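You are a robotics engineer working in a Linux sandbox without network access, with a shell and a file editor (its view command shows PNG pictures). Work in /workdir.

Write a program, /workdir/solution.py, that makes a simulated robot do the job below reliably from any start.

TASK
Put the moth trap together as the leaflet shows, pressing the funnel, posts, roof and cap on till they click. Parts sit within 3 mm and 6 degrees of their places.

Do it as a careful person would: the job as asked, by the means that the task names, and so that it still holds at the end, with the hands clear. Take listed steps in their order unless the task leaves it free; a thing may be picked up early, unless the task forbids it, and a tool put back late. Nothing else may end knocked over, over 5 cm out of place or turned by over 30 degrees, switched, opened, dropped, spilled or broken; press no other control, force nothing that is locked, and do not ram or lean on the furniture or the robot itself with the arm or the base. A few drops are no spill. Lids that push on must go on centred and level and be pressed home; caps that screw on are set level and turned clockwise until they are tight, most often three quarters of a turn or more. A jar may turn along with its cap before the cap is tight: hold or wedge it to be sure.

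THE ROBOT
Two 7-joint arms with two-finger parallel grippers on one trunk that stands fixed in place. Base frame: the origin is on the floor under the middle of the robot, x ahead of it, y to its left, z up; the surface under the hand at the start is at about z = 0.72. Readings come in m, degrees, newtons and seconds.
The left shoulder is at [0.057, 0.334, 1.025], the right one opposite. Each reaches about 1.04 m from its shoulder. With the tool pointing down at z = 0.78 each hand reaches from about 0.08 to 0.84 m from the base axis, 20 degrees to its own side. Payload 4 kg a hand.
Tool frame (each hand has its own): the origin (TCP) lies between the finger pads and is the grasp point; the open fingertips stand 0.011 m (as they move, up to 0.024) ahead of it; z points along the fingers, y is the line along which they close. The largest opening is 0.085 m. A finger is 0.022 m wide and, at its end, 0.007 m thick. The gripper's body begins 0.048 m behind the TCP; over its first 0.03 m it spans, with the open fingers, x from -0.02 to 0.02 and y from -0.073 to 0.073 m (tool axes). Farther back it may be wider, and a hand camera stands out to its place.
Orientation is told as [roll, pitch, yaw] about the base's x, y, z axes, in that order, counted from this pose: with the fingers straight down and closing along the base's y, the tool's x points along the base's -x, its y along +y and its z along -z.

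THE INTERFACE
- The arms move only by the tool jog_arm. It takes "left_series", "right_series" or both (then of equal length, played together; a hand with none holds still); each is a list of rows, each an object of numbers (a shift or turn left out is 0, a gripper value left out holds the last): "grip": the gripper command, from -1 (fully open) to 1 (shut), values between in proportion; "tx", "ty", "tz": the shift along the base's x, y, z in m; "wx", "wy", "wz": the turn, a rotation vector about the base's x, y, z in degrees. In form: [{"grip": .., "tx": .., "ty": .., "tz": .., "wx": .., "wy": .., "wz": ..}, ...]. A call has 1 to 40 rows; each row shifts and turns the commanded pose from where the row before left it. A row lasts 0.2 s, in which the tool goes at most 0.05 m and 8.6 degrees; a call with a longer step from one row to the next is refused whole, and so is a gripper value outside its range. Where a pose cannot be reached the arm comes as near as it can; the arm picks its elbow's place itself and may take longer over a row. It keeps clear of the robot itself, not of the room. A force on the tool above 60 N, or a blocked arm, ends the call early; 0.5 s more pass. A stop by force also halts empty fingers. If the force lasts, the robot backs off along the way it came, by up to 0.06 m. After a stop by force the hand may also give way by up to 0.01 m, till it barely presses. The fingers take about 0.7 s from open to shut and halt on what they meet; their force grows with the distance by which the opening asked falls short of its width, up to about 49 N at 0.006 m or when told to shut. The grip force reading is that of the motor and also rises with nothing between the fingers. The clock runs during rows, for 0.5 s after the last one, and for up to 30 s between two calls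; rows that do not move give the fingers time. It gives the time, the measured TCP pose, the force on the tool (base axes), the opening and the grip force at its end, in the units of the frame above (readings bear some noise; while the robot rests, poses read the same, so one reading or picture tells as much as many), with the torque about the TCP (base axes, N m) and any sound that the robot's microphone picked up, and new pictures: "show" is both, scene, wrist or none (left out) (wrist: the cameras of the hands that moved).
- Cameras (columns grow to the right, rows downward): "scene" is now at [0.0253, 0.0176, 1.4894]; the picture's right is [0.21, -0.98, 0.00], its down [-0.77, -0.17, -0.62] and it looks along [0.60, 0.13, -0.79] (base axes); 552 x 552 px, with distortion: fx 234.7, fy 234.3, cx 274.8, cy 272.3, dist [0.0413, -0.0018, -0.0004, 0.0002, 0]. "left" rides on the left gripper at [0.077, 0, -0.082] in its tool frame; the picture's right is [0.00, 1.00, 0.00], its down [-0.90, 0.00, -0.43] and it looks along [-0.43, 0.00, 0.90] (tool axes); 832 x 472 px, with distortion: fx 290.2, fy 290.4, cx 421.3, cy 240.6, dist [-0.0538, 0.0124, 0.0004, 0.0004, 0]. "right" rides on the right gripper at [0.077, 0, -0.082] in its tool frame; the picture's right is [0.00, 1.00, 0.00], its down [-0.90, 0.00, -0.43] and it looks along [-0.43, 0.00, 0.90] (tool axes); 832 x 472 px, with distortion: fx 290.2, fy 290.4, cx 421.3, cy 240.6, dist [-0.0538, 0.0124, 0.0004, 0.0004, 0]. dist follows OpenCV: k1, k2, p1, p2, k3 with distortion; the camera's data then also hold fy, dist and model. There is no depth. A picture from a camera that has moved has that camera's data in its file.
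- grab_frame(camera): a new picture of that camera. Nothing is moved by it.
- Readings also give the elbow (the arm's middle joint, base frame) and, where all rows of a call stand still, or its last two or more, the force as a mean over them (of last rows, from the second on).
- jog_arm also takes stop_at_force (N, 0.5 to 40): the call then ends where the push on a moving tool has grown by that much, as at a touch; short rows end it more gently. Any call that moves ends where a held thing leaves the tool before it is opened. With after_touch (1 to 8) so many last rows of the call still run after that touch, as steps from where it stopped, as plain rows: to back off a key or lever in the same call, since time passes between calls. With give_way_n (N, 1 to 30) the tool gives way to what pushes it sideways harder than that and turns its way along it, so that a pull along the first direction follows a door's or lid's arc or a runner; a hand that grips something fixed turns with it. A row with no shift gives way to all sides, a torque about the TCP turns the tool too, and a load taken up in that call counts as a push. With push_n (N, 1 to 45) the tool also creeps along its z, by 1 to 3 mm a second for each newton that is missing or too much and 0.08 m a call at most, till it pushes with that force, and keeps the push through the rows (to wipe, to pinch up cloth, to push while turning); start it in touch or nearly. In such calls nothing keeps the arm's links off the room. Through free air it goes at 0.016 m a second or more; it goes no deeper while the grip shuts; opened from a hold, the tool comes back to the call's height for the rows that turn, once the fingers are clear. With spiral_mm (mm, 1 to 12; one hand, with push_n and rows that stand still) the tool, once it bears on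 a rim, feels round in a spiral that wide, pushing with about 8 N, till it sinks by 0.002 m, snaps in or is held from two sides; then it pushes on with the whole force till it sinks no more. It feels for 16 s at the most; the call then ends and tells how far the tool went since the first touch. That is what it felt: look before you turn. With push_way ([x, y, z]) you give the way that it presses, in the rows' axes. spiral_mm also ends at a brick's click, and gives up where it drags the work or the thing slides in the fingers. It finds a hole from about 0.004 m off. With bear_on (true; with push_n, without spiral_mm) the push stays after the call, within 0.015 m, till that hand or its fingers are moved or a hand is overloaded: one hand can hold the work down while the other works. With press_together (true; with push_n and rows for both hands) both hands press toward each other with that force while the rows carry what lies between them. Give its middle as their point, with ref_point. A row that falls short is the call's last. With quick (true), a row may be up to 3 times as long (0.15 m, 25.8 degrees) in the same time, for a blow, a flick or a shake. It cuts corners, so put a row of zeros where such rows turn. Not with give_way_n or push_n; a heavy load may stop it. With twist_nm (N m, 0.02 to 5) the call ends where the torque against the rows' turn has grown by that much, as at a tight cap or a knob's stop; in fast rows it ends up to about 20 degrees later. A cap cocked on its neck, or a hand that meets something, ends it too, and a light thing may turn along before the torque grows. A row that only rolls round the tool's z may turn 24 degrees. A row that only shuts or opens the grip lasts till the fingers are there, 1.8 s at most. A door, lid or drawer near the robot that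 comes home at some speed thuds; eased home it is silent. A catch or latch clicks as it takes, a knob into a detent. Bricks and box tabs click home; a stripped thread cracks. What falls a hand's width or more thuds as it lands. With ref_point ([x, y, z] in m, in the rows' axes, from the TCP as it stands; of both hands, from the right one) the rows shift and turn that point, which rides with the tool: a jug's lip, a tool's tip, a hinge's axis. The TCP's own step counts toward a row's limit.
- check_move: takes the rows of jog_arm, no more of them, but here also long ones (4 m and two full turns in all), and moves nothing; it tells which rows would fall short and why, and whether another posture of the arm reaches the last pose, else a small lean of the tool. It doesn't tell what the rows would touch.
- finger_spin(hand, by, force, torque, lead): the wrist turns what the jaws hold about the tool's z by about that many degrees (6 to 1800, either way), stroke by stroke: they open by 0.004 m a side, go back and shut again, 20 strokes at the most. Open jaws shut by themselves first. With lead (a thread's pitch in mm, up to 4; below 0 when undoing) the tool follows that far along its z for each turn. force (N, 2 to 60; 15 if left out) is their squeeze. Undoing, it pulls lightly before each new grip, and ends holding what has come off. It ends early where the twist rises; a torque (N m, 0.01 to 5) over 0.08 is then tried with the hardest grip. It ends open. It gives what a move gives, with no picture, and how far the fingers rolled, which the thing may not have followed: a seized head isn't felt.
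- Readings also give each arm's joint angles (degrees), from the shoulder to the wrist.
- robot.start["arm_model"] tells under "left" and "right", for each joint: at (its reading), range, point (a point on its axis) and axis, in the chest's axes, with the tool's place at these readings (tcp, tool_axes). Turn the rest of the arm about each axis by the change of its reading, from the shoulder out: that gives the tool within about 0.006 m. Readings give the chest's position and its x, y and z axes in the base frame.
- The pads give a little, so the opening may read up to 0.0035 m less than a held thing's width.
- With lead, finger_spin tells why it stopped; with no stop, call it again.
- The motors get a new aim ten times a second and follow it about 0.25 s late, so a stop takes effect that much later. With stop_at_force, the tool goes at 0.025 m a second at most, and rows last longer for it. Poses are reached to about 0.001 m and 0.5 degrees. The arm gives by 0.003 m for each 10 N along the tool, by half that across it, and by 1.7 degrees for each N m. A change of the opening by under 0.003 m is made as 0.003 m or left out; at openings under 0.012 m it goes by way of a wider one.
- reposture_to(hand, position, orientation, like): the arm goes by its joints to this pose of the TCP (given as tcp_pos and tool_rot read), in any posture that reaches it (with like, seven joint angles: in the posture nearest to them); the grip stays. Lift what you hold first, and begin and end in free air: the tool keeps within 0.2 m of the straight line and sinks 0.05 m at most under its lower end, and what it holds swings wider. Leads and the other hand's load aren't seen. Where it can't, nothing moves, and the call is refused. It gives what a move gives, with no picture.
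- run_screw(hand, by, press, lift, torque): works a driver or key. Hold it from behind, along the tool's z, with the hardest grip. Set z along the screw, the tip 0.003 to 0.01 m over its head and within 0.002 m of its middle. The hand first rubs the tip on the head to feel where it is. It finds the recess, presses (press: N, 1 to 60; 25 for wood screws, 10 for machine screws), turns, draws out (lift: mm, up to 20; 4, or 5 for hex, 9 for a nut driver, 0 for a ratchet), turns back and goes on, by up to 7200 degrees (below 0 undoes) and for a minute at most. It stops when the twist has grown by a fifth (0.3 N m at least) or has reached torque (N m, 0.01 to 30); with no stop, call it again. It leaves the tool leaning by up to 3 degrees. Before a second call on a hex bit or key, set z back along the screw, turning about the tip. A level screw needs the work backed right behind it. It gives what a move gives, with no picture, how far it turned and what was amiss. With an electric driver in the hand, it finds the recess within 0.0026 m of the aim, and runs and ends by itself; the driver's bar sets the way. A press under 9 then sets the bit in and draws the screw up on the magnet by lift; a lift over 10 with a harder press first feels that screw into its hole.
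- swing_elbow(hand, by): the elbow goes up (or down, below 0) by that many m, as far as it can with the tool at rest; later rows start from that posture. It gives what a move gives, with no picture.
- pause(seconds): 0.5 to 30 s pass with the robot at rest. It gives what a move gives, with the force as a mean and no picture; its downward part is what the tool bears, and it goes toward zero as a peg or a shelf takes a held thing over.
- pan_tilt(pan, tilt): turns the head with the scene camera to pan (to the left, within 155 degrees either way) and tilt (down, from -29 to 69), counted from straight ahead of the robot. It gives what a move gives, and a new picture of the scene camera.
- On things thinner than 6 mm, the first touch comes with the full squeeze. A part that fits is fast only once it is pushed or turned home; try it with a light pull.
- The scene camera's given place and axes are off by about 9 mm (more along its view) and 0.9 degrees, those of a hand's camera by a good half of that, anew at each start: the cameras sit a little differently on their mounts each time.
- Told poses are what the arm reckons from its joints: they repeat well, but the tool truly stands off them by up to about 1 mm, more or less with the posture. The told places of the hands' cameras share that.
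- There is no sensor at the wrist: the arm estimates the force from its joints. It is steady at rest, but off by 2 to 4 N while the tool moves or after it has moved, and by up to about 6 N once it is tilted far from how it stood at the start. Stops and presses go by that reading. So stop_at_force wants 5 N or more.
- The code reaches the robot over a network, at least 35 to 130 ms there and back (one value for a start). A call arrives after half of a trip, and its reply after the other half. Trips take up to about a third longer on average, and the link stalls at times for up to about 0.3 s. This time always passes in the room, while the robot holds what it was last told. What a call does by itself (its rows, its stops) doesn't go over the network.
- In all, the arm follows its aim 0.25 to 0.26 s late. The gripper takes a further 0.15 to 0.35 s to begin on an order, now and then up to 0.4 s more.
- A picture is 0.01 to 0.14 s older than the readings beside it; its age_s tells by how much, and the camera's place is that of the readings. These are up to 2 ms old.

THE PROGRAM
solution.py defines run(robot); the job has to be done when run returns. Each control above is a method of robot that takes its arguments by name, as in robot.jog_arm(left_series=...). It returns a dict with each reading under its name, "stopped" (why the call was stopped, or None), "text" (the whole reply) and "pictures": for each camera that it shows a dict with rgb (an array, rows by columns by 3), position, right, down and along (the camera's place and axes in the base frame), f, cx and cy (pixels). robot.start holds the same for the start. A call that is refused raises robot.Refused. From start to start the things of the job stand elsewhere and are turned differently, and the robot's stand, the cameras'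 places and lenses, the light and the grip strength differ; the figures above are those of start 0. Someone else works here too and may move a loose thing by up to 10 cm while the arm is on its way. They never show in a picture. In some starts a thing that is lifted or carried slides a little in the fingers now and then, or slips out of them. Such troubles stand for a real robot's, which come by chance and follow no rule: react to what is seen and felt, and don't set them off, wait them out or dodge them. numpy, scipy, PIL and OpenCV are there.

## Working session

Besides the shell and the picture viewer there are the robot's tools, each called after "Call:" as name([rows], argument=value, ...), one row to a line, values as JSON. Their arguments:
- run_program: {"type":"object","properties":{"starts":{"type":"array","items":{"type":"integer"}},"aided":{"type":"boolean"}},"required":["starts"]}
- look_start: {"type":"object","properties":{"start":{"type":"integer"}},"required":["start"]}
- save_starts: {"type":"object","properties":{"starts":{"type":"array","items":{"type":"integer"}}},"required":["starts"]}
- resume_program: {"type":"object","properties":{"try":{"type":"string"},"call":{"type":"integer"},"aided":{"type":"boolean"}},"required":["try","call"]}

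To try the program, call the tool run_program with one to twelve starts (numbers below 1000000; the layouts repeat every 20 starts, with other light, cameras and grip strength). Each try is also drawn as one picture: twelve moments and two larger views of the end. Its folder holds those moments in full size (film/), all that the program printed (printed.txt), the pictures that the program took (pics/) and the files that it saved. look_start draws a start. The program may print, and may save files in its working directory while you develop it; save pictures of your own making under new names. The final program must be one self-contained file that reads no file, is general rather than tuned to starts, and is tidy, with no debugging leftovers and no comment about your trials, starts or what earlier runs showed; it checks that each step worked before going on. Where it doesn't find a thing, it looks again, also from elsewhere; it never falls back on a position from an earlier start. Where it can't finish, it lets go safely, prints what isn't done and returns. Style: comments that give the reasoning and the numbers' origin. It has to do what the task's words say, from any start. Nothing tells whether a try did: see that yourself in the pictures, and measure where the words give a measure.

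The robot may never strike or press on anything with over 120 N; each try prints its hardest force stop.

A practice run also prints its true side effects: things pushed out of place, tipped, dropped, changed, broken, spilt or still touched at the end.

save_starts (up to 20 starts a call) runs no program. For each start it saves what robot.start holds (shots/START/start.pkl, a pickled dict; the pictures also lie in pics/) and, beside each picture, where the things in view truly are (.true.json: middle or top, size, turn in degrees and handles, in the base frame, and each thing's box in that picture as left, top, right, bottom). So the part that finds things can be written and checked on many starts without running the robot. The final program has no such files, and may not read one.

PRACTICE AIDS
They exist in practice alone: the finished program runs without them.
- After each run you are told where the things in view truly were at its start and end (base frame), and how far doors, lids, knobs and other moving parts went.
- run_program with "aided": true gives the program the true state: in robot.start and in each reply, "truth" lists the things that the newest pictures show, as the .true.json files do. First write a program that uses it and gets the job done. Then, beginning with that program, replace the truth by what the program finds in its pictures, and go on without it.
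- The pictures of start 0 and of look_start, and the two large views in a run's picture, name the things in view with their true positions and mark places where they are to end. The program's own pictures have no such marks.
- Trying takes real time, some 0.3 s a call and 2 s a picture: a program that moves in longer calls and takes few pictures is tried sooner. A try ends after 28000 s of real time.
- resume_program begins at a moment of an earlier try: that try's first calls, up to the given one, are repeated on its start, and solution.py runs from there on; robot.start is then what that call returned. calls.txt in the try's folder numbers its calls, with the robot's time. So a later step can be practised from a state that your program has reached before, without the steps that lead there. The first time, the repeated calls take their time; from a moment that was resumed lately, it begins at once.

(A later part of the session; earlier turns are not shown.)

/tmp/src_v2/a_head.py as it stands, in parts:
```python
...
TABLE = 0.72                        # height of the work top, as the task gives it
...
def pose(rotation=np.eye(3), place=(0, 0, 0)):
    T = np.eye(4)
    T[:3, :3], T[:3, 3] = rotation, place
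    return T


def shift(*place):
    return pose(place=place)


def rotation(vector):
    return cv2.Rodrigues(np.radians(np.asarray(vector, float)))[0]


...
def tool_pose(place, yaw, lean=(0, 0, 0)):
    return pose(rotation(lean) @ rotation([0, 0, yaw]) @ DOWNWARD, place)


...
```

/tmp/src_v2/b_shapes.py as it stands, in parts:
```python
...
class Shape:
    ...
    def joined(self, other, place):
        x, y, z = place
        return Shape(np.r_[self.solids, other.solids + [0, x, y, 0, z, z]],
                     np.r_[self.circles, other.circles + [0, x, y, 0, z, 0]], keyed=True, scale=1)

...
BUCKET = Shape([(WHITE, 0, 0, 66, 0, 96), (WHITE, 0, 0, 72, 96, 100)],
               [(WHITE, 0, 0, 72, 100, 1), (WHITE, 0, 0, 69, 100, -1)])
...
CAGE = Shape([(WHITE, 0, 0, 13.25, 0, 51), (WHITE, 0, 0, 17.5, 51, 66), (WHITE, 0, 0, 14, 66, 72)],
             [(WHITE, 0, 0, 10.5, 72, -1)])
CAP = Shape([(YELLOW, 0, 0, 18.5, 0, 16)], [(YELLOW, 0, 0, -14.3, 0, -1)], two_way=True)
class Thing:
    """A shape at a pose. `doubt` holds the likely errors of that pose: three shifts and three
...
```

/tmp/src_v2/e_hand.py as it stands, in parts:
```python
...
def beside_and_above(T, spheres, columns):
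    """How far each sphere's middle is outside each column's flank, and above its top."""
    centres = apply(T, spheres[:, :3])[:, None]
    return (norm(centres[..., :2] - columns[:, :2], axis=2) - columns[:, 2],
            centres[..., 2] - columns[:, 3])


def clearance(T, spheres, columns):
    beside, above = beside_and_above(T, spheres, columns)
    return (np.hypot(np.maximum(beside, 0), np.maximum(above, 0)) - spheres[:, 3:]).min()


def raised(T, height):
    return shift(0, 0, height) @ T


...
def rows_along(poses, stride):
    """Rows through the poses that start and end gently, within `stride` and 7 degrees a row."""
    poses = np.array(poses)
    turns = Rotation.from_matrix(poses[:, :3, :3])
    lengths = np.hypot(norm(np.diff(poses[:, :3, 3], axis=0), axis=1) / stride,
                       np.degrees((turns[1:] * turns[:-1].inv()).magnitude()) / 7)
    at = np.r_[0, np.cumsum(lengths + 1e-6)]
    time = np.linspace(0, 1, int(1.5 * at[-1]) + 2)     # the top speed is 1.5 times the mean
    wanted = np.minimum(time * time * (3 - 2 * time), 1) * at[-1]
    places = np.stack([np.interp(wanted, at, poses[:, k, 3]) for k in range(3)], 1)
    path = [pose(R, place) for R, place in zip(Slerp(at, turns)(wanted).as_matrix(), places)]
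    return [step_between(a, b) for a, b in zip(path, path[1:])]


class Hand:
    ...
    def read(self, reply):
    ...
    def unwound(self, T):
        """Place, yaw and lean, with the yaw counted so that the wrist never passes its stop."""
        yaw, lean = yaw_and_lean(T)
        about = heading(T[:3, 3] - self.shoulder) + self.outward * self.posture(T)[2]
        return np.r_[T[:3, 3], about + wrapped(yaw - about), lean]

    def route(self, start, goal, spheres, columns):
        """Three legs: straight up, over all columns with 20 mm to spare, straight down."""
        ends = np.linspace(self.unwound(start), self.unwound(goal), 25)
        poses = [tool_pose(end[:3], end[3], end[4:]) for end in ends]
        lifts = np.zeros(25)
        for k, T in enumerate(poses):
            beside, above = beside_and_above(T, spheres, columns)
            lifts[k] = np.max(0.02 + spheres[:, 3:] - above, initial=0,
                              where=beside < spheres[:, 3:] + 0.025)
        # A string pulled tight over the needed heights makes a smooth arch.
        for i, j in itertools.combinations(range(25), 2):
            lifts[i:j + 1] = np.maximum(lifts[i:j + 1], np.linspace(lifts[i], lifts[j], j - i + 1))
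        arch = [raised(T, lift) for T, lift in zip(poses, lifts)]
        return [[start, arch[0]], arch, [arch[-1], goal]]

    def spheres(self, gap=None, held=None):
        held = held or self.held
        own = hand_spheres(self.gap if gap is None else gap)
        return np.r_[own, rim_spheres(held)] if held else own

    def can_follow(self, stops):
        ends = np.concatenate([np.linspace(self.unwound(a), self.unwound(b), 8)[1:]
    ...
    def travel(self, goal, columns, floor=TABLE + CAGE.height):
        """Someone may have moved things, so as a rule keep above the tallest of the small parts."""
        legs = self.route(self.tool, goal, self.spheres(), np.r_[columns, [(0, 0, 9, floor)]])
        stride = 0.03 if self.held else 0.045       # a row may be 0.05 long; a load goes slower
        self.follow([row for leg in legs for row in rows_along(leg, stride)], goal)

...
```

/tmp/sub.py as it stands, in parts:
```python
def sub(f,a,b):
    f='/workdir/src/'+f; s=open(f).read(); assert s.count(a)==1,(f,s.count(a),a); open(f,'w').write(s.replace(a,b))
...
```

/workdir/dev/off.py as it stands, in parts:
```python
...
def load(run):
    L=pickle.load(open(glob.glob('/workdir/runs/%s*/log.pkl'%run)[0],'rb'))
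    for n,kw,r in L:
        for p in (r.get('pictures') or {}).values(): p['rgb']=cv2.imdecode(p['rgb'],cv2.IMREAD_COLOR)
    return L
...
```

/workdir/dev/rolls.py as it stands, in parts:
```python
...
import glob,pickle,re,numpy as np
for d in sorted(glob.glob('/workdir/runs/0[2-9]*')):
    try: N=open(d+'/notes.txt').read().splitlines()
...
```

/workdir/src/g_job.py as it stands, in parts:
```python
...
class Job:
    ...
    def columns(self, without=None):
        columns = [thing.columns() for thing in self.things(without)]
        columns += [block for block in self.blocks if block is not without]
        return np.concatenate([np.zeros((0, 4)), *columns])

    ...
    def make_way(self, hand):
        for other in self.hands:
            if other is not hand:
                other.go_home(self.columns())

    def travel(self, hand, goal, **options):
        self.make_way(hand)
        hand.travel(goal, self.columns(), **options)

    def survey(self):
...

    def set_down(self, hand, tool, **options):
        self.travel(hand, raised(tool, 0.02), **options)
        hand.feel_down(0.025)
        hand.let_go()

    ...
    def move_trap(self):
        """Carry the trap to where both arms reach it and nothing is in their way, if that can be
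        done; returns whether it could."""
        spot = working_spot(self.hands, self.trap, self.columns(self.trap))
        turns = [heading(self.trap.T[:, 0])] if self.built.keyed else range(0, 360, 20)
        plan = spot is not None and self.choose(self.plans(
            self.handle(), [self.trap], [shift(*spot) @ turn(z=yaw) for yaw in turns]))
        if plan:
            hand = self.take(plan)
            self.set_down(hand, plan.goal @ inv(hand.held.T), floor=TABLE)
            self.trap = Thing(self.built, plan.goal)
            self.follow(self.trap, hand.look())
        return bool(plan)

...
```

```bash
cd /workdir && rm -rf /tmp/src_v3 && cp -r src /tmp/src_v3 && python - <<'E'
exec(open('dev/sub.py').read())
sub('e_hand.py', '''    """Rows through the poses that start and end gently, within `stride` and 7 degrees a row."""
''', '''    """Rows through the poses that start and end gently, within 7 degrees and `stride` a row. That
    may be one length or one for each axis."""
''')
sub('e_hand.py', 'norm(np.diff(poses[:, :3, 3], axis=0), axis=1) / stride,', 'norm(np.diff(poses[:, :3, 3], axis=0) / stride, axis=1),')
sub('e_hand.py', '''        ends = np.linspace(self.unwound(start), self.unwound(goal), 25)
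        poses = [tool_pose(end[:3], end[3], end[4:]) for end in ends]
        lifts = np.zeros(25)
        for k, T in enumerate(poses):
            beside, above = beside_and_above(T, spheres, columns)
            lifts[k] = np.max(0.02 + spheres[:, 3:] - above, initial=0,
                              where=beside < spheres[:, 3:] + 0.025)
        # A string pulled tight over the needed heights makes a smooth arch.
        for i, j in itertools.combinations(range(25), 2):
            lifts[i:j + 1] = np.maximum(lifts[i:j + 1], np.linspace(lifts[i], lifts[j], j - i + 1))
        arch = [raised(T, lift) for T, lift in zip(poses, lifts)]
        return [[start, arch[0]], arch, [arch[-1], goal]]
''', '''        ends = np.linspace(self.unwound(start), self.unwound(goal), 25)
        poses = [tool_pose((*end[:2], 0), end[3], end[4:]) for end in ends]
        z = np.r_[start[2, 3], np.full(23, ends[:, 2].min()), goal[2, 3]]
        for k, T in enumerate(poses):
            beside, above = beside_and_above(T, spheres, columns)
            z[k] = np.max(0.02 + spheres[:, 3:] - above, initial=z[k],
                          where=beside < spheres[:, 3:] + 0.025)
        if self.held:
            # What falls from high up bounces far. So a load climbs only where it has to, by 2 in 1,
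            # and is up one step early.
            steps = np.abs(np.arange(25) - np.arange(25)[:, None]) - 1
            z = np.max(z - 2 * norm(ends[1, :2] - ends[0, :2]) * np.maximum(steps, 0), axis=1)
        else:
            # A string pulled tight over the needed heights makes a smooth arch.
            for i, j in itertools.combinations(range(25), 2):
                z[i:j + 1] = np.maximum(z[i:j + 1], np.linspace(z[i], z[j], j - i + 1))
        across = [raised(T, height) for T, height in zip(poses, z)]
        return [[start, across[0]], across, [across[-1], goal]]
''')
sub('e_hand.py', '''        stride = 0.03 if self.held else 0.045       # a row may be 0.05 long; a load goes slower
''', '''        # A row may be 0.05 long. A round part that falls rolls on at the speed that it had sideways.
        stride = (0.015, 0.015, 0.03) if self.held else 0.045
''')
E
grep -n "floor" src/e_hand.py src/g_job.py; awk 'length>100 && !/DEV$/{print FILENAME": "FNR}' src/*.py
```

```text
src/e_hand.py:200:    def travel(self, goal, columns, floor=TABLE + CAGE.height):
src/e_hand.py:202:        legs = self.route(self.tool, goal, self.spheres(), np.r_[columns, [(0, 0, 9, floor)]])
src/g_job.py:204:        return replace(top, shape=self.built, grips=grips, floor=top.floor + top.seat[2])
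src/g_job.py:215:            self.set_down(hand, plan.goal @ inv(hand.held.T), floor=TABLE)
src/e_hand.py: 203
```

```bash
cd /workdir && python - <<'E'
exec(open('dev/sub.py').read())
sub('e_hand.py', '''        # A row may be 0.05 long. A round part that falls rolls on at the speed that it had sideways.
''', '''        # A row may be 0.05 long. A round part that falls rolls on as fast as it went sideways.
''')
sub('e_hand.py', '''        """Someone may have moved things, so as a rule keep above the tallest of the small parts."""
''', '''        """Someone may have moved the small things, so keep above a floor as high as they are."""
''')
sub('g_job.py', '''    def travel(self, hand, goal, **options):
        self.make_way(hand)
        hand.travel(goal, self.columns(), **options)
''', '''    def travel(self, hand, goal):
        """A load goes low: over the cage while that is on the table, then over its stand, which is
        26 mm high. The trap, which a fall would topple, only just leaves the table."""
        self.make_way(hand)
        cage_is_left = any(part.shape is CAGE for part in self.todo[1:])
        tallest = CAGE.height if cage_is_left or not hand.held else 0.026
        hand.travel(goal, self.columns(), floor=TABLE if self.holds_trap else TABLE + tallest)
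''')
sub('g_job.py', '''    def set_down(self, hand, tool, **options):
        self.travel(hand, raised(tool, 0.02), **options)
''', '''    def set_down(self, hand, tool):
        self.travel(hand, raised(tool, 0.02))
''')
sub('g_job.py', ", floor=TABLE)\n            self.trap = Thing", ")\n            self.trap = Thing")
E
awk 'length>100 && !/DEV$/{print FILENAME": "FNR}' src/*.py
cat > /tmp/rt.py <<'E'
import sys
sys.argv=['x']; __name__='z'
exec(open('/workdir/dev/off.py').read())
class Rb: start=load('045_start225')[0][2]
job=Job(Rb); h=job.hands[0]; built=BUCKET
for p in job.todo[:-1]: built=built.joined(p.shape,p.seat)
trap=Thing(built,shift(.45,0,TABLE)); cols=np.r_[trap.columns(),[(0.6,.3,.03,TABLE+.026)],[(0,0,9,TABLE+.026)]]
h.gap=.037; cap=Thing(CAP,shift(.72,.45,TABLE)); a=tool_pose((.72,.45,TABLE+.0245),60); h.held=Thing(CAP,inv(a)@cap.T)
b=tool_pose((.45,0,TABLE+.26+.0245),130)
legs=h.route(a,b,h.spheres(),cols); rows=[r for l in legs for r in rows_along(l,(.015,.015,.03))]
T=a; out=[]
for r in rows:
    T=pose(rotation([r['wx'],r['wy'],r['wz']])@T[:3,:3],T[:3,3]+[r['tx'],r['ty'],r['tz']])
    out.append((norm(T[:2,3]-[.45,0]),T[2,3]-TABLE-.0245,clearance(T,h.spheres(),trap.columns()),np.hypot(r['tx'],r['ty'])/.2,r['tz']/.2))
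print(len(rows)); print((np.array(out)[::4]*1000).round().astype(int).T); print(np.array(out)[:,2].min(), T[:3,3]-b[:3,3])
E
export OMP_NUM_THREADS=1; python /tmp/rt.py; dev/build.sh
```

```text
63
[[525 523 509 482 445 400 348 293 237 196 157 109  70  35  11   0]
 [ 12  46  46  46  46  46  46  46  52 133 212 222 258 260 260 260]
 [339 337 323 297 261 219 171 118  68  59  53  23  37  20  20  20]
 [  0   7  24  39  51  60  66  70  66  51  48  59  50  39  24   7]
 [ 60   0   0   0   0   0   0   0  31 101  96   5  18   0   0   0]]
0.020000000000000018 [0. 0. 0.]
1795 solution.py
```

Call:
run_program(starts=[286,291,231,278,282,226,224,161,146,128])

```text
start 286: the program ran to its end; ended at 718 s after 375 calls; force stops 0; side effects: none; picture: runs/050_start286/film.png
truly, at the start (base frame, m): trap bucket middle [0.499, 0.044, 0.77], turned 96.0 degrees; lure cage middle [0.647, 0.3, 0.756], turned -156.0 degrees; trap funnel middle [0.424, 0.302, 0.754], turned 163.0 degrees; trap post middle [0.58, -0.086, 0.758], turned -85.0 degrees; trap post middle [0.584, -0.136, 0.758], turned -85.0 degrees; trap post middle [0.589, -0.186, 0.758], turned -85.0 degrees; trap roof middle [0.842, -0.191, 0.733], turned 177.0 degrees; cage cap middle [0.721, 0.388, 0.728], turned -26.0 degrees; post rack middle [0.584, -0.136, 0.73], turned -85.0 degrees
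truly, at the end (base frame, m): trap bucket middle [0.497, 0.04, 0.77], turned 98.0 degrees; lure cage middle [0.497, 0.039, 0.924], turned 163.0 degrees; trap funnel middle [0.497, 0.04, 0.845], turned 125.0 degrees; trap post middle [0.492, 0.099, 0.897], turned -53.0 degrees; trap post middle [0.449, 0.006, 0.897], turned -11.0 degrees; trap post middle [0.551, 0.015, 0.897], turned -65.0 degrees; trap roof middle [0.497, 0.04, 0.928], turned -114.0 degrees; cage cap middle [0.497, 0.039, 0.962], turned -21.0 degrees; cage stand middle [0.54, 0.48, 0.733], turned -90.0 degrees
post 1: it slipped out of the fingers
post 3: it did not click
The moth trap is put together.
calls 376 cpu 161

start 291: the program ran to its end; ended at 1011 s after 489 calls; force stops 0; side effects: none; picture: runs/050_start291/film.png
truly, at the start (base frame, m): trap bucket middle [0.669, 0.081, 0.77], turned -70.0 degrees; lure cage middle [0.53, 0.107, 0.756], turned -121.0 degrees; trap funnel middle [0.384, 0.147, 0.754], turned 167.0 degrees; trap post middle [0.443, -0.073, 0.758], turned -81.0 degrees; trap post middle [0.451, -0.123, 0.758], turned -81.0 degrees; trap post middle [0.459, -0.172, 0.758], turned -81.0 degrees; trap roof middle [0.638, -0.164, 0.733], turned 34.0 degrees; cage cap middle [0.806, 0.467, 0.728], turned 38.0 degrees; post rack middle [0.451, -0.123, 0.73], turned -81.0 degrees; cage stand middle [0.59, 0.38, 0.733], turned -90.0 degrees
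truly, at the end (base frame, m): trap bucket middle [0.39, 0.078, 0.77], turned -71.0 degrees; lure cage middle [0.39, 0.077, 0.924], turned 137.0 degrees; trap funnel middle [0.39, 0.078, 0.845], turned 59.0 degrees; trap post middle [0.442, 0.106, 0.897], turned -67.0 degrees; trap post middle [0.389, 0.019, 0.897], turned -66.0 degrees; trap post middle [0.34, 0.108, 0.897], turned -62.0 degrees; trap roof middle [0.39, 0.078, 0.928], turned 59.0 degrees; cage cap middle [0.39, 0.077, 0.962], turned 161.0 degrees; cage stand middle [0.59, 0.38, 0.733], turned -90.0 degrees
funnel: it is not where it was
funnel: it is not to be seen
roof: it slipped out of the fingers
cap: it slipped out of the fingers
cap: it slipped out of the fingers
cap: it slipped out of the fingers
The moth trap is put together.
calls 490 cpu 261

start 231: the program ran to its end; ended at 613 s after 324 calls; force stops 0; side effects: none; picture: runs/050_start231/film.png
truly, at the start (base frame, m): trap bucket middle [0.669, 0.081, 0.77], turned -70.0 degrees; lure cage middle [0.53, 0.107, 0.756], turned -121.0 degrees; trap funnel middle [0.384, 0.147, 0.754], turned 167.0 degrees; trap post middle [0.443, -0.073, 0.758], turned -81.0 degrees; trap post middle [0.451, -0.123, 0.758], turned -81.0 degrees; trap post middle [0.459, -0.172, 0.758], turned -81.0 degrees; trap roof middle [0.638, -0.164, 0.733], turned 34.0 degrees; cage cap middle [0.806, 0.467, 0.728], turned 38.0 degrees; post rack middle [0.451, -0.123, 0.73], turned -81.0 degrees; cage stand middle [0.59, 0.38, 0.733], turned -90.0 degrees
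truly, at the end (base frame, m): trap bucket middle [0.39, 0.079, 0.77], turned -70.0 degrees; lure cage middle [0.389, 0.078, 0.924], turned 119.0 degrees; trap funnel middle [0.39, 0.079, 0.845], turned 74.0 degrees; trap post middle [0.404, 0.021, 0.897], turned -66.0 degrees; trap post middle [0.333, 0.095, 0.897], turned -37.0 degrees; trap roof middle [0.39, 0.079, 0.928], turned 74.0 degrees; cage cap middle [0.389, 0.078, 0.962], turned 39.0 degrees; cage stand middle [0.59, 0.38, 0.733], turned -90.0 degrees
funnel: it slipped out of the fingers
funnel: it is not where it was
The moth trap is put together.
calls 325 cpu 176

start 278: the program ran to its end; ended at 540 s after 292 calls; force stops 0; side effects: none; picture: runs/050_start278/film.png
truly, at the start (base frame, m): trap bucket middle [0.574, -0.036, 0.77], turned -125.0 degrees; lure cage middle [0.605, 0.428, 0.756], turned 164.0 degrees; trap funnel middle [0.643, 0.235, 0.754], turned 153.0 degrees; trap post middle [0.617, -0.194, 0.758], turned -82.0 degrees; trap post middle [0.624, -0.243, 0.758], turned -82.0 degrees; trap post middle [0.631, -0.293, 0.758], turned -82.0 degrees; trap roof middle [0.826, -0.149, 0.733], turned 60.0 degrees; cage cap middle [0.654, 0.49, 0.728], turned -72.0 degrees; post rack middle [0.624, -0.243, 0.73], turned -82.0 degrees; cage stand middle [0.69, 0.38, 0.733], turned -90.0 degrees
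truly, at the end (base frame, m): trap bucket middle [0.468, -0.002, 0.77], turned -125.0 degrees; lure cage middle [0.468, -0.002, 0.924], turned 124.0 degrees; trap funnel middle [0.468, -0.002, 0.845], turned 165.0 degrees; trap post middle [0.525, 0.013, 0.897], turned -68.0 degrees; trap post middle [0.427, 0.04, 0.897], turned -53.0 degrees; trap post middle [0.453, -0.059, 0.897], turned -51.0 degrees; trap roof middle [0.468, -0.002, 0.928], turned 165.0 degrees; cage cap middle [0.468, -0.002, 0.962], turned -132.0 degrees; cage stand middle [0.69, 0.38, 0.733], turned -90.0 degrees; post rack middle [0.624, -0.243, 0.73], turned -82.0 degrees
roof: it slipped out of the fingers
The moth trap is put together.
calls 293 cpu 74

start 282: the program ran to its end; ended at 507 s after 280 calls; force stops 0; side effects: none; picture: runs/050_start282/film.png
truly, at the start (base frame, m): trap bucket middle [0.456, 0.029, 0.77], turned 160.0 degrees; lure cage middle [0.785, 0.421, 0.756], turned 72.0 degrees; trap funnel middle [0.492, 0.249, 0.754], turned -8.0 degrees; trap post middle [0.508, -0.163, 0.758], turned -71.0 degrees; trap post middle [0.524, -0.21, 0.758], turned -71.0 degrees; trap post middle [0.54, -0.258, 0.758], turned -71.0 degrees; trap roof middle [0.725, -0.233, 0.733], turned 71.0 degrees; cage cap middle [0.635, 0.479, 0.728], turned -21.0 degrees; cage stand middle [0.54, 0.43, 0.733], turned -90.0 degrees; post rack middle [0.524, -0.21, 0.73], turned -71.0 degrees; leaflet middle [0.867, 0.137, 0.853], turned -86.0 degrees
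truly, at the end (base frame, m): trap bucket middle [0.456, 0.028, 0.77], turned 160.0 degrees; lure cage middle [0.456, 0.028, 0.924], turned -60.0 degrees; trap funnel middle [0.456, 0.028, 0.845], turned 0.0 degrees; trap post middle [0.507, -0.001, 0.897], turned -37.0 degrees; trap post middle [0.457, 0.087, 0.897], turned -35.0 degrees; trap post middle [0.405, -0.001, 0.897], turned -26.0 degrees; trap roof middle [0.456, 0.028, 0.928], turned 119.0 degrees; cage cap middle [0.456, 0.028, 0.962], turned -51.0 degrees; cage stand middle [0.54, 0.43, 0.733], turned -90.0 degrees; post rack middle [0.524, -0.211, 0.73], turned -71.0 degrees
lure cage: it slipped out of the fingers
The moth trap is put together.
calls 281 cpu 76

start 226: the program ran to its end; ended at 421 s after 249 calls; force stops 0; side effects: none; picture: runs/050_start226/film.png
truly, at the start (base frame, m): trap bucket middle [0.499, 0.044, 0.77], turned 96.0 degrees; lure cage middle [0.647, 0.3, 0.756], turned -156.0 degrees; trap funnel middle [0.424, 0.302, 0.754], turned 163.0 degrees; trap post middle [0.58, -0.086, 0.758], turned -85.0 degrees; trap post middle [0.584, -0.136, 0.758], turned -85.0 degrees; trap post middle [0.589, -0.186, 0.758], turned -85.0 degrees; trap roof middle [0.842, -0.191, 0.733], turned 177.0 degrees; cage cap middle [0.721, 0.388, 0.728], turned -26.0 degrees; post rack middle [0.584, -0.136, 0.73], turned -85.0 degrees; cage stand middle [0.54, 0.48, 0.733], turned -90.0 degrees
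truly, at the end (base frame, m): trap bucket middle [0.495, 0.043, 0.77], turned 96.0 degrees; lure cage middle [0.495, 0.042, 0.924], turned 176.0 degrees; trap funnel middle [0.495, 0.043, 0.845], turned 121.0 degrees; trap post middle [0.445, 0.012, 0.897], turned -42.0 degrees; trap post middle [0.494, 0.102, 0.897], turned -54.0 degrees; trap post middle [0.547, 0.014, 0.897], turned -70.0 degrees; trap roof middle [0.495, 0.043, 0.928], turned -119.0 degrees; cage cap middle [0.495, 0.042, 0.962], turned -25.0 degrees; cage stand middle [0.54, 0.48, 0.733], turned -90.0 degrees
The moth trap is put together.
calls 250 cpu 41

start 224: the program ran to its end; ended at 1114 s after 575 calls; force stops 0; side effects: none; picture: runs/050_start224/film.png
truly, at the start (base frame, m): trap bucket middle [0.693, 0.06, 0.77], turned -173.0 degrees; lure cage middle [0.772, 0.485, 0.756], turned -168.0 degrees; trap funnel middle [0.688, 0.257, 0.754], turned 3.0 degrees; trap post middle [0.647, -0.085, 0.758], turned -106.0 degrees; trap post middle [0.634, -0.133, 0.758], turned -106.0 degrees; trap post middle [0.621, -0.181, 0.758], turned -106.0 degrees; trap roof middle [0.879, -0.245, 0.733], turned 6.0 degrees; cage cap middle [0.585, 0.451, 0.728], turned -155.0 degrees; post rack middle [0.634, -0.133, 0.73], turned -106.0 degrees
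truly, at the end (base frame, m): trap bucket middle [0.469, -0.003, 0.77], turned -176.0 degrees; lure cage middle [0.468, -0.003, 0.924], turned -59.0 degrees; trap funnel middle [0.469, -0.003, 0.845], turned -75.0 degrees; trap post middle [0.427, 0.039, 0.897], turned -90.0 degrees; trap post middle [0.526, 0.012, 0.897], turned -91.0 degrees; trap post middle [0.453, -0.06, 0.897], turned -91.0 degrees; trap roof middle [0.469, -0.003, 0.928], turned 44.0 degrees; cage cap middle [0.468, -0.003, 0.962], turned 159.0 degrees; cage stand middle [0.69, 0.48, 0.733], turned -90.0 degrees
funnel: it slipped out of the fingers
lure cage: it slipped out of the fingers
lure cage: it slipped out of the fingers
lure cage: it did not go into its place
lure cage: it did not go into its place
The moth trap is put together.
calls 576 cpu 187

start 161: the program ran to its end; ended at 928 s after 446 calls; force stops 0; side effects: none; picture: runs/050_start161/film.png
truly, at the start (base frame, m): trap bucket middle [0.73, -0.154, 0.77], turned -113.0 degrees; lure cage middle [0.792, 0.211, 0.756], turned 122.0 degrees; trap funnel middle [0.61, 0.067, 0.754], turned -64.0 degrees; trap post middle [0.444, -0.169, 0.758], turned -76.0 degrees; trap post middle [0.456, -0.218, 0.758], turned -76.0 degrees; trap post middle [0.468, -0.266, 0.758], turned -76.0 degrees; trap roof middle [0.649, -0.396, 0.733], turned -155.0 degrees; cage cap middle [0.78, 0.053, 0.728], turned -66.0 degrees; post rack middle [0.456, -0.218, 0.73], turned -76.0 degrees
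truly, at the end (base frame, m): trap bucket middle [0.408, -0.001, 0.77], turned -73.0 degrees; lure cage middle [0.408, -0.001, 0.924], turned -22.0 degrees; trap funnel middle [0.408, -0.001, 0.845], turned -79.0 degrees; trap post middle [0.388, -0.057, 0.897], turned -95.0 degrees; trap post middle [0.466, 0.01, 0.897], turned -51.0 degrees; trap post middle [0.369, 0.044, 0.897], turned -35.0 degrees; trap roof middle [0.408, -0.001, 0.928], turned -79.0 degrees; cage cap middle [0.408, -0.001, 0.962], turned -166.0 degrees; cage stand middle [0.59, 0.33, 0.733], turned -90.0 degrees; post rack middle [0.456, -0.218, 0.73], turned -76.0 degrees
bucket: it is not where it was
roof: it slipped out of the fingers
lure cage: it slipped out of the fingers
lure cage: it slipped out of the fingers
cap: it slipped out of the fingers
The moth trap is put together.
calls 447 cpu 241

start 146: the program ran to its end; ended at 419 s after 263 calls; force stops 0; side effects: none; picture: runs/050_start146/film.png
truly, at the start (base frame, m): trap bucket middle [0.499, 0.044, 0.77], turned 96.0 degrees; lure cage middle [0.647, 0.3, 0.756], turned -156.0 degrees; trap funnel middle [0.424, 0.302, 0.754], turned 163.0 degrees; trap post middle [0.58, -0.086, 0.758], turned -85.0 degrees; trap post middle [0.584, -0.136, 0.758], turned -85.0 degrees; trap post middle [0.589, -0.186, 0.758], turned -85.0 degrees; trap roof middle [0.842, -0.191, 0.733], turned 177.0 degrees; cage cap middle [0.721, 0.388, 0.728], turned -26.0 degrees; post rack middle [0.584, -0.136, 0.73], turned -85.0 degrees
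truly, at the end (base frame, m): trap bucket middle [0.499, 0.042, 0.77], turned 95.0 degrees; lure cage middle [0.498, 0.041, 0.924], turned 168.0 degrees; trap funnel middle [0.499, 0.042, 0.845], turned 121.0 degrees; trap post middle [0.448, 0.011, 0.897], turned -42.0 degrees; trap post middle [0.55, 0.013, 0.897], turned -69.0 degrees; trap post middle [0.497, 0.101, 0.897], turned -59.0 degrees; trap roof middle [0.499, 0.042, 0.928], turned -119.0 degrees; cage cap middle [0.498, 0.041, 0.962], turned -28.0 degrees; cage stand middle [0.54, 0.48, 0.733], turned -90.0 degrees
The moth trap is put together.
calls 264 cpu 44

start 128: the program ran to its end; ended at 449 s after 262 calls; force stops 0; side effects: none; picture: runs/050_start128/film.png
truly, at the start (base frame, m): trap bucket middle [0.606, -0.063, 0.77], turned 14.0 degrees; lure cage middle [0.561, 0.128, 0.756], turned -147.0 degrees; trap funnel middle [0.718, 0.189, 0.754], turned -11.0 degrees; trap post middle [0.605, -0.231, 0.758], turned -94.0 degrees; trap post middle [0.601, -0.281, 0.758], turned -94.0 degrees; trap post middle [0.597, -0.331, 0.758], turned -94.0 degrees; trap roof middle [0.797, -0.309, 0.733], turned -91.0 degrees; cage cap middle [0.558, 0.249, 0.728], turned 143.0 degrees; post rack middle [0.601, -0.281, 0.73], turned -94.0 degrees
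truly, at the end (base frame, m): trap bucket middle [0.457, -0.008, 0.77], turned 17.0 degrees; lure cage middle [0.456, -0.008, 0.924], turned 130.0 degrees; trap funnel middle [0.457, -0.008, 0.845], turned -75.0 degrees; trap post middle [0.514, 0.007, 0.897], turned -80.0 degrees; trap post middle [0.415, 0.034, 0.897], turned -76.0 degrees; trap post middle [0.441, -0.065, 0.897], turned -65.0 degrees; trap roof middle [0.457, -0.008, 0.928], turned -76.0 degrees; cage cap middle [0.456, -0.008, 0.962], turned 113.0 degrees; cage stand middle [0.64, 0.38, 0.733], turned -90.0 degrees; post rack middle [0.601, -0.281, 0.73], turned -94.0 degrees
The moth trap is put together.
calls 263 cpu 45
```

```bash
cd /workdir; export OMP_NUM_THREADS=1; sed -i "s#runs/0\[2-9\]\*#runs/05*#" dev/rolls.py; python dev/rolls.py; echo; grep -n "" runs/050_start224/notes.txt | sed 's/^[0-9]*://' | awk '/SETBACK lure cage/{f=1} f' | grep -v "press\|found cap\|unfold\|sits" | cut -c1-200 | head -75; echo; grep -v "found [prlc]" runs/050_start291/notes.txt | head -14 | cut -c1-170
```

```text
050_start161 pped lure cage z 123 vh 0.03 vz -0.00 -> 60 mm away, up 0.1, z 16
050_start161 pped lure cage z 80 vh 0.04 vz 0.00 -> 91 mm away, up 0.1, z 17
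050_start161 pped cap z 75 vh 0.06 vz 0.00 -> 33 mm away, up 1.0, z 8
050_start224 pped lure cage z 123 vh 0.06 vz 0.00 -> 72 mm away, up 0.1, z 17
050_start224 pped lure cage z 76 vh 0.00 vz 0.00 -> 33 mm away, up 0.1, z 16
050_start282 pped lure cage z 132 vh 0.07 vz 0.02 -> 79 mm away, up 0.1, z 16
050_start286 pped post 1 z 145 vh 0.02 vz 0.00 -> 80 mm away, up -0.0, z 7
050_start291 pped cap z 220 vh 0.07 vz 0.04 -> 269 mm away, up -1.0, z 9
050_start291 pped cap z 90 vh 0.03 vz 0.04 -> 264 mm away, up -1.0, z 9
050_start291 pped cap z 145 vh 0.04 vz 0.07 -> 128 mm away, up 1.0, z 8

261 SETBACK lure cage it slipped out of the fingers
280 found trap [468.71  -2.51 720.29] -105.52 0.86 next is on False
280 found lure cage [629.59 322.84 736.83   0.09   0.82 248.84   0.  ]
282 plan lure cage left 17.47 [  0.59   0.33   0.75 348.83  -7.76 -39.3    0.  ] [  0.47   0.01   0.96 104.5  -43.54 -11.2    0.  ]
286 follow [629.46 322.7  736.13] [-0.14 -0.14 -0.71] 0.86 103
288 follow [629.72 322.18 736.44] [ 0.27 -0.52  0.31] 0.89 82
295 gripped 33.5 [ 0.13 -0.64  0.15]
296 SETBACK lure cage it slipped out of the fingers
315 found trap [469.28  -2.97 720.27] -105.54 0.83 next is on False
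315 found lure cage [623.44 325.75 736.14   0.09   0.84 306.03   0.  ]
317 plan lure cage left 17.35 [  0.58   0.33   0.75 356.87  -2.19 -39.96   0.  ] [  0.47   0.01   0.96 104.41 -43.62 -11.33   0.  ]
321 follow [622.81 325.6  736.08] [-0.64 -0.16 -0.07] 0.87 103
323 follow [623.55 325.5  736.44] [ 0.74 -0.1   0.37] 0.88 83
330 gripped 34.1 [0.29 0.45 0.62]
333 measure trap [468.79  -2.31 720.26] [-0.16  0.57  0.26] -105.58 0.91 86 held [-0.13  0.05 -0.48] [ 0.01  0.52 -0.  ] 0.81 43
335 follow [468.81  -2.51 830.56] [-0.08 -0.19  0.41] 0.9 86
341 down 52.22 [-0.34 -0.56 52.26] [-0.9, 0.4, 0.8] (0, 0)
344 down 51.72 [-0.22  1.23 51.68] [-2.0, 1.5, -0.3] (1.2, 0)
351 down 52.22 [ 0.13 -0.86 52.23] [-1.4, 1.1, 1.7] (-1.2, 0)
354 measure trap [468.68  -2.4  720.39] [-0.06  0.13  0.39] -105.47 0.89 86 held [-0.13  0.04 -0.52] [0.02 0.52 0.  ] 0.81 43
356 follow [468.73  -2.14 830.48] [-0.02  0.24  0.33] 0.89 85
362 down 51.66 [-0.34  0.51 51.65] [-0.6, 0.6, -0.8] (0, 0)
369 down 51.56 [-0.91  0.61 51.55] [-1.6, -1.2, 2.0] (0, 1.2)
376 down 51.86 [ 0.54  0.39 51.81] [-1.4, 0.9, 0.0] (0, -1.2)
379 measure trap [468.65  -2.34 720.45] [-0.02 -0.2   0.45] -105.47 0.92 90 held [-0.11  0.05 -0.52] [0.02 0.51 0.  ] 0.75 40
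381 follow [468.6   -2.92 830.59] [-0.11 -0.58  0.44] 0.89 85
386 down 51.56 [-1.29  1.43 51.55] [-1.0, 0.4, -0.6] (1.3, 1.3)
393 down 52.66 [ 1.36 -0.5  52.67] [-2.1, 1.0, 0.5] (-1.3, -1.3)
400 down 51.06 [-0.03  1.9  51.01] [-3.0, 0.9, 2.1] (1.3, -1.3)
407 down 52.76 [-0.72 -1.21 52.72] [-1.7, -0.3, 1.8] (-1.3, 1.3)
408 SETBACK lure cage it did not go into its place
417 found trap [467.62  -3.33 720.68] -105.58 0.92 next is on False
421 measure trap [468.9   -2.62 720.67] [0.95 0.55 0.67] -105.32 0.77 62 held [-0.96  0.09 14.75] [0.03 2.23 0.01] 0.47 27
423 follow [468.95  -2.17 830.69] [0.06 0.47 0.54] 0.81 80
429 down 34.68 [ 0.52  0.44 34.67] [-2.1, -0.2, 1.8] (0, 0)
436 down 33.38 [ 0.85  2.58 33.34] [-2.6, 0.1, -0.1] (1.2, 0)
440 down 35.18 [-0.85 -1.34 35.19] [-1.5, -0.9, 2.4] (-1.2, 0)
443 measure trap [469.08  -2.19 720.41] [ 0.13 -0.03  0.41] -105.36 0.79 77 held [-1.04  0.1  15.38] [-0.55  1.45  0.01] 0.43 25
445 follow [469.25  -2.79 830.61] [ 0.17 -0.6   0.46] 0.82 75
451 down 34.15 [ 0.61  0.95 34.08] [-2.2, 0.7, 2.4] (0, 0)
458 down 34.25 [-1.55  0.87 34.27] [-1.4, -1.9, 1.4] (0, 1.2)
462 down 34.85 [ 0.63 -1.29 34.86] [-1.3, 0.2, 1.8] (0, -1.2)
465 measure trap [468.74  -2.43 720.46] [-0.51  0.35  0.46] -105.3 0.8 78 held [-1.03  0.19 15.41] [-0.44  1.62 -0.12] 0.43 25
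467 follow [468.83  -2.48 830.5 ] [ 0.09 -0.03  0.35] 0.82 77
473 down 33.9 [-0.59  1.92 33.95] [-2.0, -2.0, 1.7] (1.3, 1.3)
480 down 34.8 [ 0.41 -1.1  34.78] [-1.4, -1.0, 1.7] (-1.3, -1.3)
487 down 33.8 [ 2.01  1.18 33.75] [-2.6, -0.7, 1.9] (1.3, -1.3)
494 down 34.7 [-2.37 -0.92 34.73] [-2.0, 0.2, 1.8] (-1.3, 1.3)
495 SETBACK lure cage it did not go into its place
520 found trap [468.98  -2.53 720.15] -105.55 0.85 next is on False
520 found lure cage [621.15 326.29 736.8    0.09   0.87 292.59   0.  ]
522 plan lure cage left 20.3 [  0.58   0.33   0.75 356.75  -2.26 -39.92   0.  ] [  0.47   0.01   0.96 104.46 -43.56 -11.2    0.  ]
526 follow [620.65 326.   736.24] [-0.5  -0.3  -0.56] 0.93 114
528 follow [620.89 325.94 736.49] [ 0.25 -0.06  0.25] 0.84 76
535 gripped 34.1 [-0.04 -0.29  0.05]
538 measure trap [468.84  -2.29 720.43] [-0.12  0.27  0.43] -105.5 0.9 87 held [ 0.87 -0.06 -0.76] [-0.14 -0.16  0.  ] 0.98 54
540 follow [468.68  -2.63 830.5 ] [-0.25 -0.33  0.35] 0.89 85
543 down 1.57 [ 0.64 -0.25  1.57] [-1.1, 1.2, 0.5] (0, 0)
546 follow [468.5   -2.18 840.29] [-0.18  0.46  0.29] 0.7 114
547 plan cap left 1.68 [ 0.59  0.45  0.74 89.95  0.   -0.02  0.  ] [ 0.47 -0.    0.98 44.38  0.23  0.29 -0.  ]
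550 follow [584.96 450.45 727.73] [-0.41 -0.65 -0.48] 0.95 59
552 follow [584.69 451.02 727.35] [-0.27  0.57 -0.38] 0.97 60
557 gripped 36.9 [-0.71  0.03  0.71]
560 measure trap [467.21  -3.65 719.96] [-0.42 -1.24 -0.05] -105.68 0.83 152 held [-0.41 -0.03 -0.13] [0.03 0.07 0.  ] 1.0 34
562 follow [468.1   -3.   839.86] [ 0.02  0.41 -0.14] 0.8 137
568 down 1.33 [ 0.37 -0.03  1.33] [0.4, -1.7, 1.5] (0, 0)
575 follow [468.41  -3.31 844.9 ] [ 0.32 -0.31 -0.1 ] 0.84 185

26 calibrate [0.73, 0.95, 0.82, 0.84, 0.84] [-3.48 -2.05  4.74 -0.33 -0.09  0.3 ] [-4.42 -1.78  1.22 -0.4  -0.12 -0.32]
26 sits 5.72 1.56 0.02 46 clicked False
26 found trap [668.63  80.32 720.1 ] -0.05 0.82 next is on False
26 found funnel [383.77 146.57 754.1    1.     0.9  787.34   0.  ]
28 plan funnel left 0.23 [ 0.34  0.19  0.8  47.14  0.02 -0.06  0.  ] [ 0.61  0.1   0.89 74.95 -0.1   0.11  0.  ]
31 follow [383.63 146.82 754.14] [-0.14  0.24  0.04] 0.72 277
33 follow [379.92 144.41 753.91] [-3.71 -2.41 -0.23] 0.04 14
33 SETBACK funnel it is not where it was
52 sits 14.82 1.92 0.02 32 clicked False
52 found trap [668.91  80.54 719.76] 0.17 0.79 next is on False
52 found funnel
52 SETBACK funnel it is not to be seen
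70 sits 6.85 5.26 0.04 79 clicked False
70 found trap [668.96  80.75 719.73] 0.13 0.88 next is on False
```

```bash
cd /workdir && export OMP_NUM_THREADS=1; grep "found funnel" runs/050_start291/notes.txt | cut -c1-120; head -12 dev/zfit.py; timeout 500 python dev/zfit.py 050_start224:332,420,537 -r 2>&1 | tail -5; ls -t /tmp/*.png | head -3
```

```text
26 found funnel [383.77 146.57 754.1    1.     0.9  787.34   0.  ]
52 found funnel
70 found funnel [ 425.9   202.91  754.76    1.      0.89 1342.07    0.  ]
"""zfit.py RUN:call[,call..] ...: zoomed overlay of the smallest thing last fitted at these calls (-o own sources)"""
import sys
argv=sys.argv[1:]; sys.argv=['x']; __name__='z'
exec(open('/workdir/dev/replay.py').read())
ims=[]
for a in [a for a in argv if a[0]!='-']:
    r,cs=a.split(':'); cs=[int(c) for c in cs.split(',')]; FITS.clear(); VIEWS.clear()
    replay(r,True,'-o' in argv,max(cs)+1)
    for c in cs:
        c=max(k for k in VIEWS if k<=c); v=VIEWS[c]; things,_,_,behind=FITS[c][-1]
        t=min(things,key=lambda t:t.shape.radius); p=v.project(apply(t.T,[[0,0,0],[0,0,t.shape.height]])); m=p.mean(0).astype(int); h=int(max(np.abs(p-m).max()+15,40))
        ims.append(draw(v,things+behind,tuple(np.r_[m-h,m+h]),400/(2*h),gamma=.6))
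lure cage: it slipped out of the fingers
lure cage: it slipped out of the fingers
lure cage: it did not go into its place
lure cage: it did not go into its place
end of log (538, 'jog_arm')
/tmp/ends.png
/tmp/p225.png
/tmp/edge2.png
```

```bash
cd /workdir && tail -3 dev/zfit.py; cat dev/show.py | head -20; ls -t /tmp/*.png /workdir/*.png /workdir/*/*.png 2>/dev/null | head -3
```

```text
        ims.append(draw(v,things+behind,tuple(np.r_[m-h,m+h]),400/(2*h),gamma=.6))
        if '-r' in argv: ims.append(draw(v,[],tuple(np.r_[m-h,m+h]),400/(2*h),mask=False,gamma=.6))
sheet(ims,4)
"""show.py log:index[,index] ... -> montage of wrist pictures"""
import pickle,sys,numpy as np
from PIL import Image,ImageDraw
def pics(specs):
    for s in specs:
        f,idx=s.split(':'); L=pickle.load(open('runs/%s/log.pkl'%f,'rb'))
        for i in idx.split(','):
            e=L[int(i)]; yield f+':'+i,e[-2],e[-1]
def sheet(ims,cols=2,out='pics/m.png'):
    w=max(i.shape[1] for i in ims);h=max(i.shape[0] for i in ims)
    W=np.zeros((h*((len(ims)+cols-1)//cols),w*cols,3),np.uint8)
    for k,i in enumerate(ims): W[k//cols*h:k//cols*h+i.shape[0],k%cols*w:k%cols*w+i.shape[1]]=i
    Image.fromarray(W).save(out)
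if __name__=='__main__':
    sheet([(255*(r['pictures'][h]['rgb']/255.)**.6).astype(np.uint8) for n,h,r in pics(sys.argv[1:])])
/workdir/pics/m.png
/tmp/ends.png
/tmp/p225.png
```

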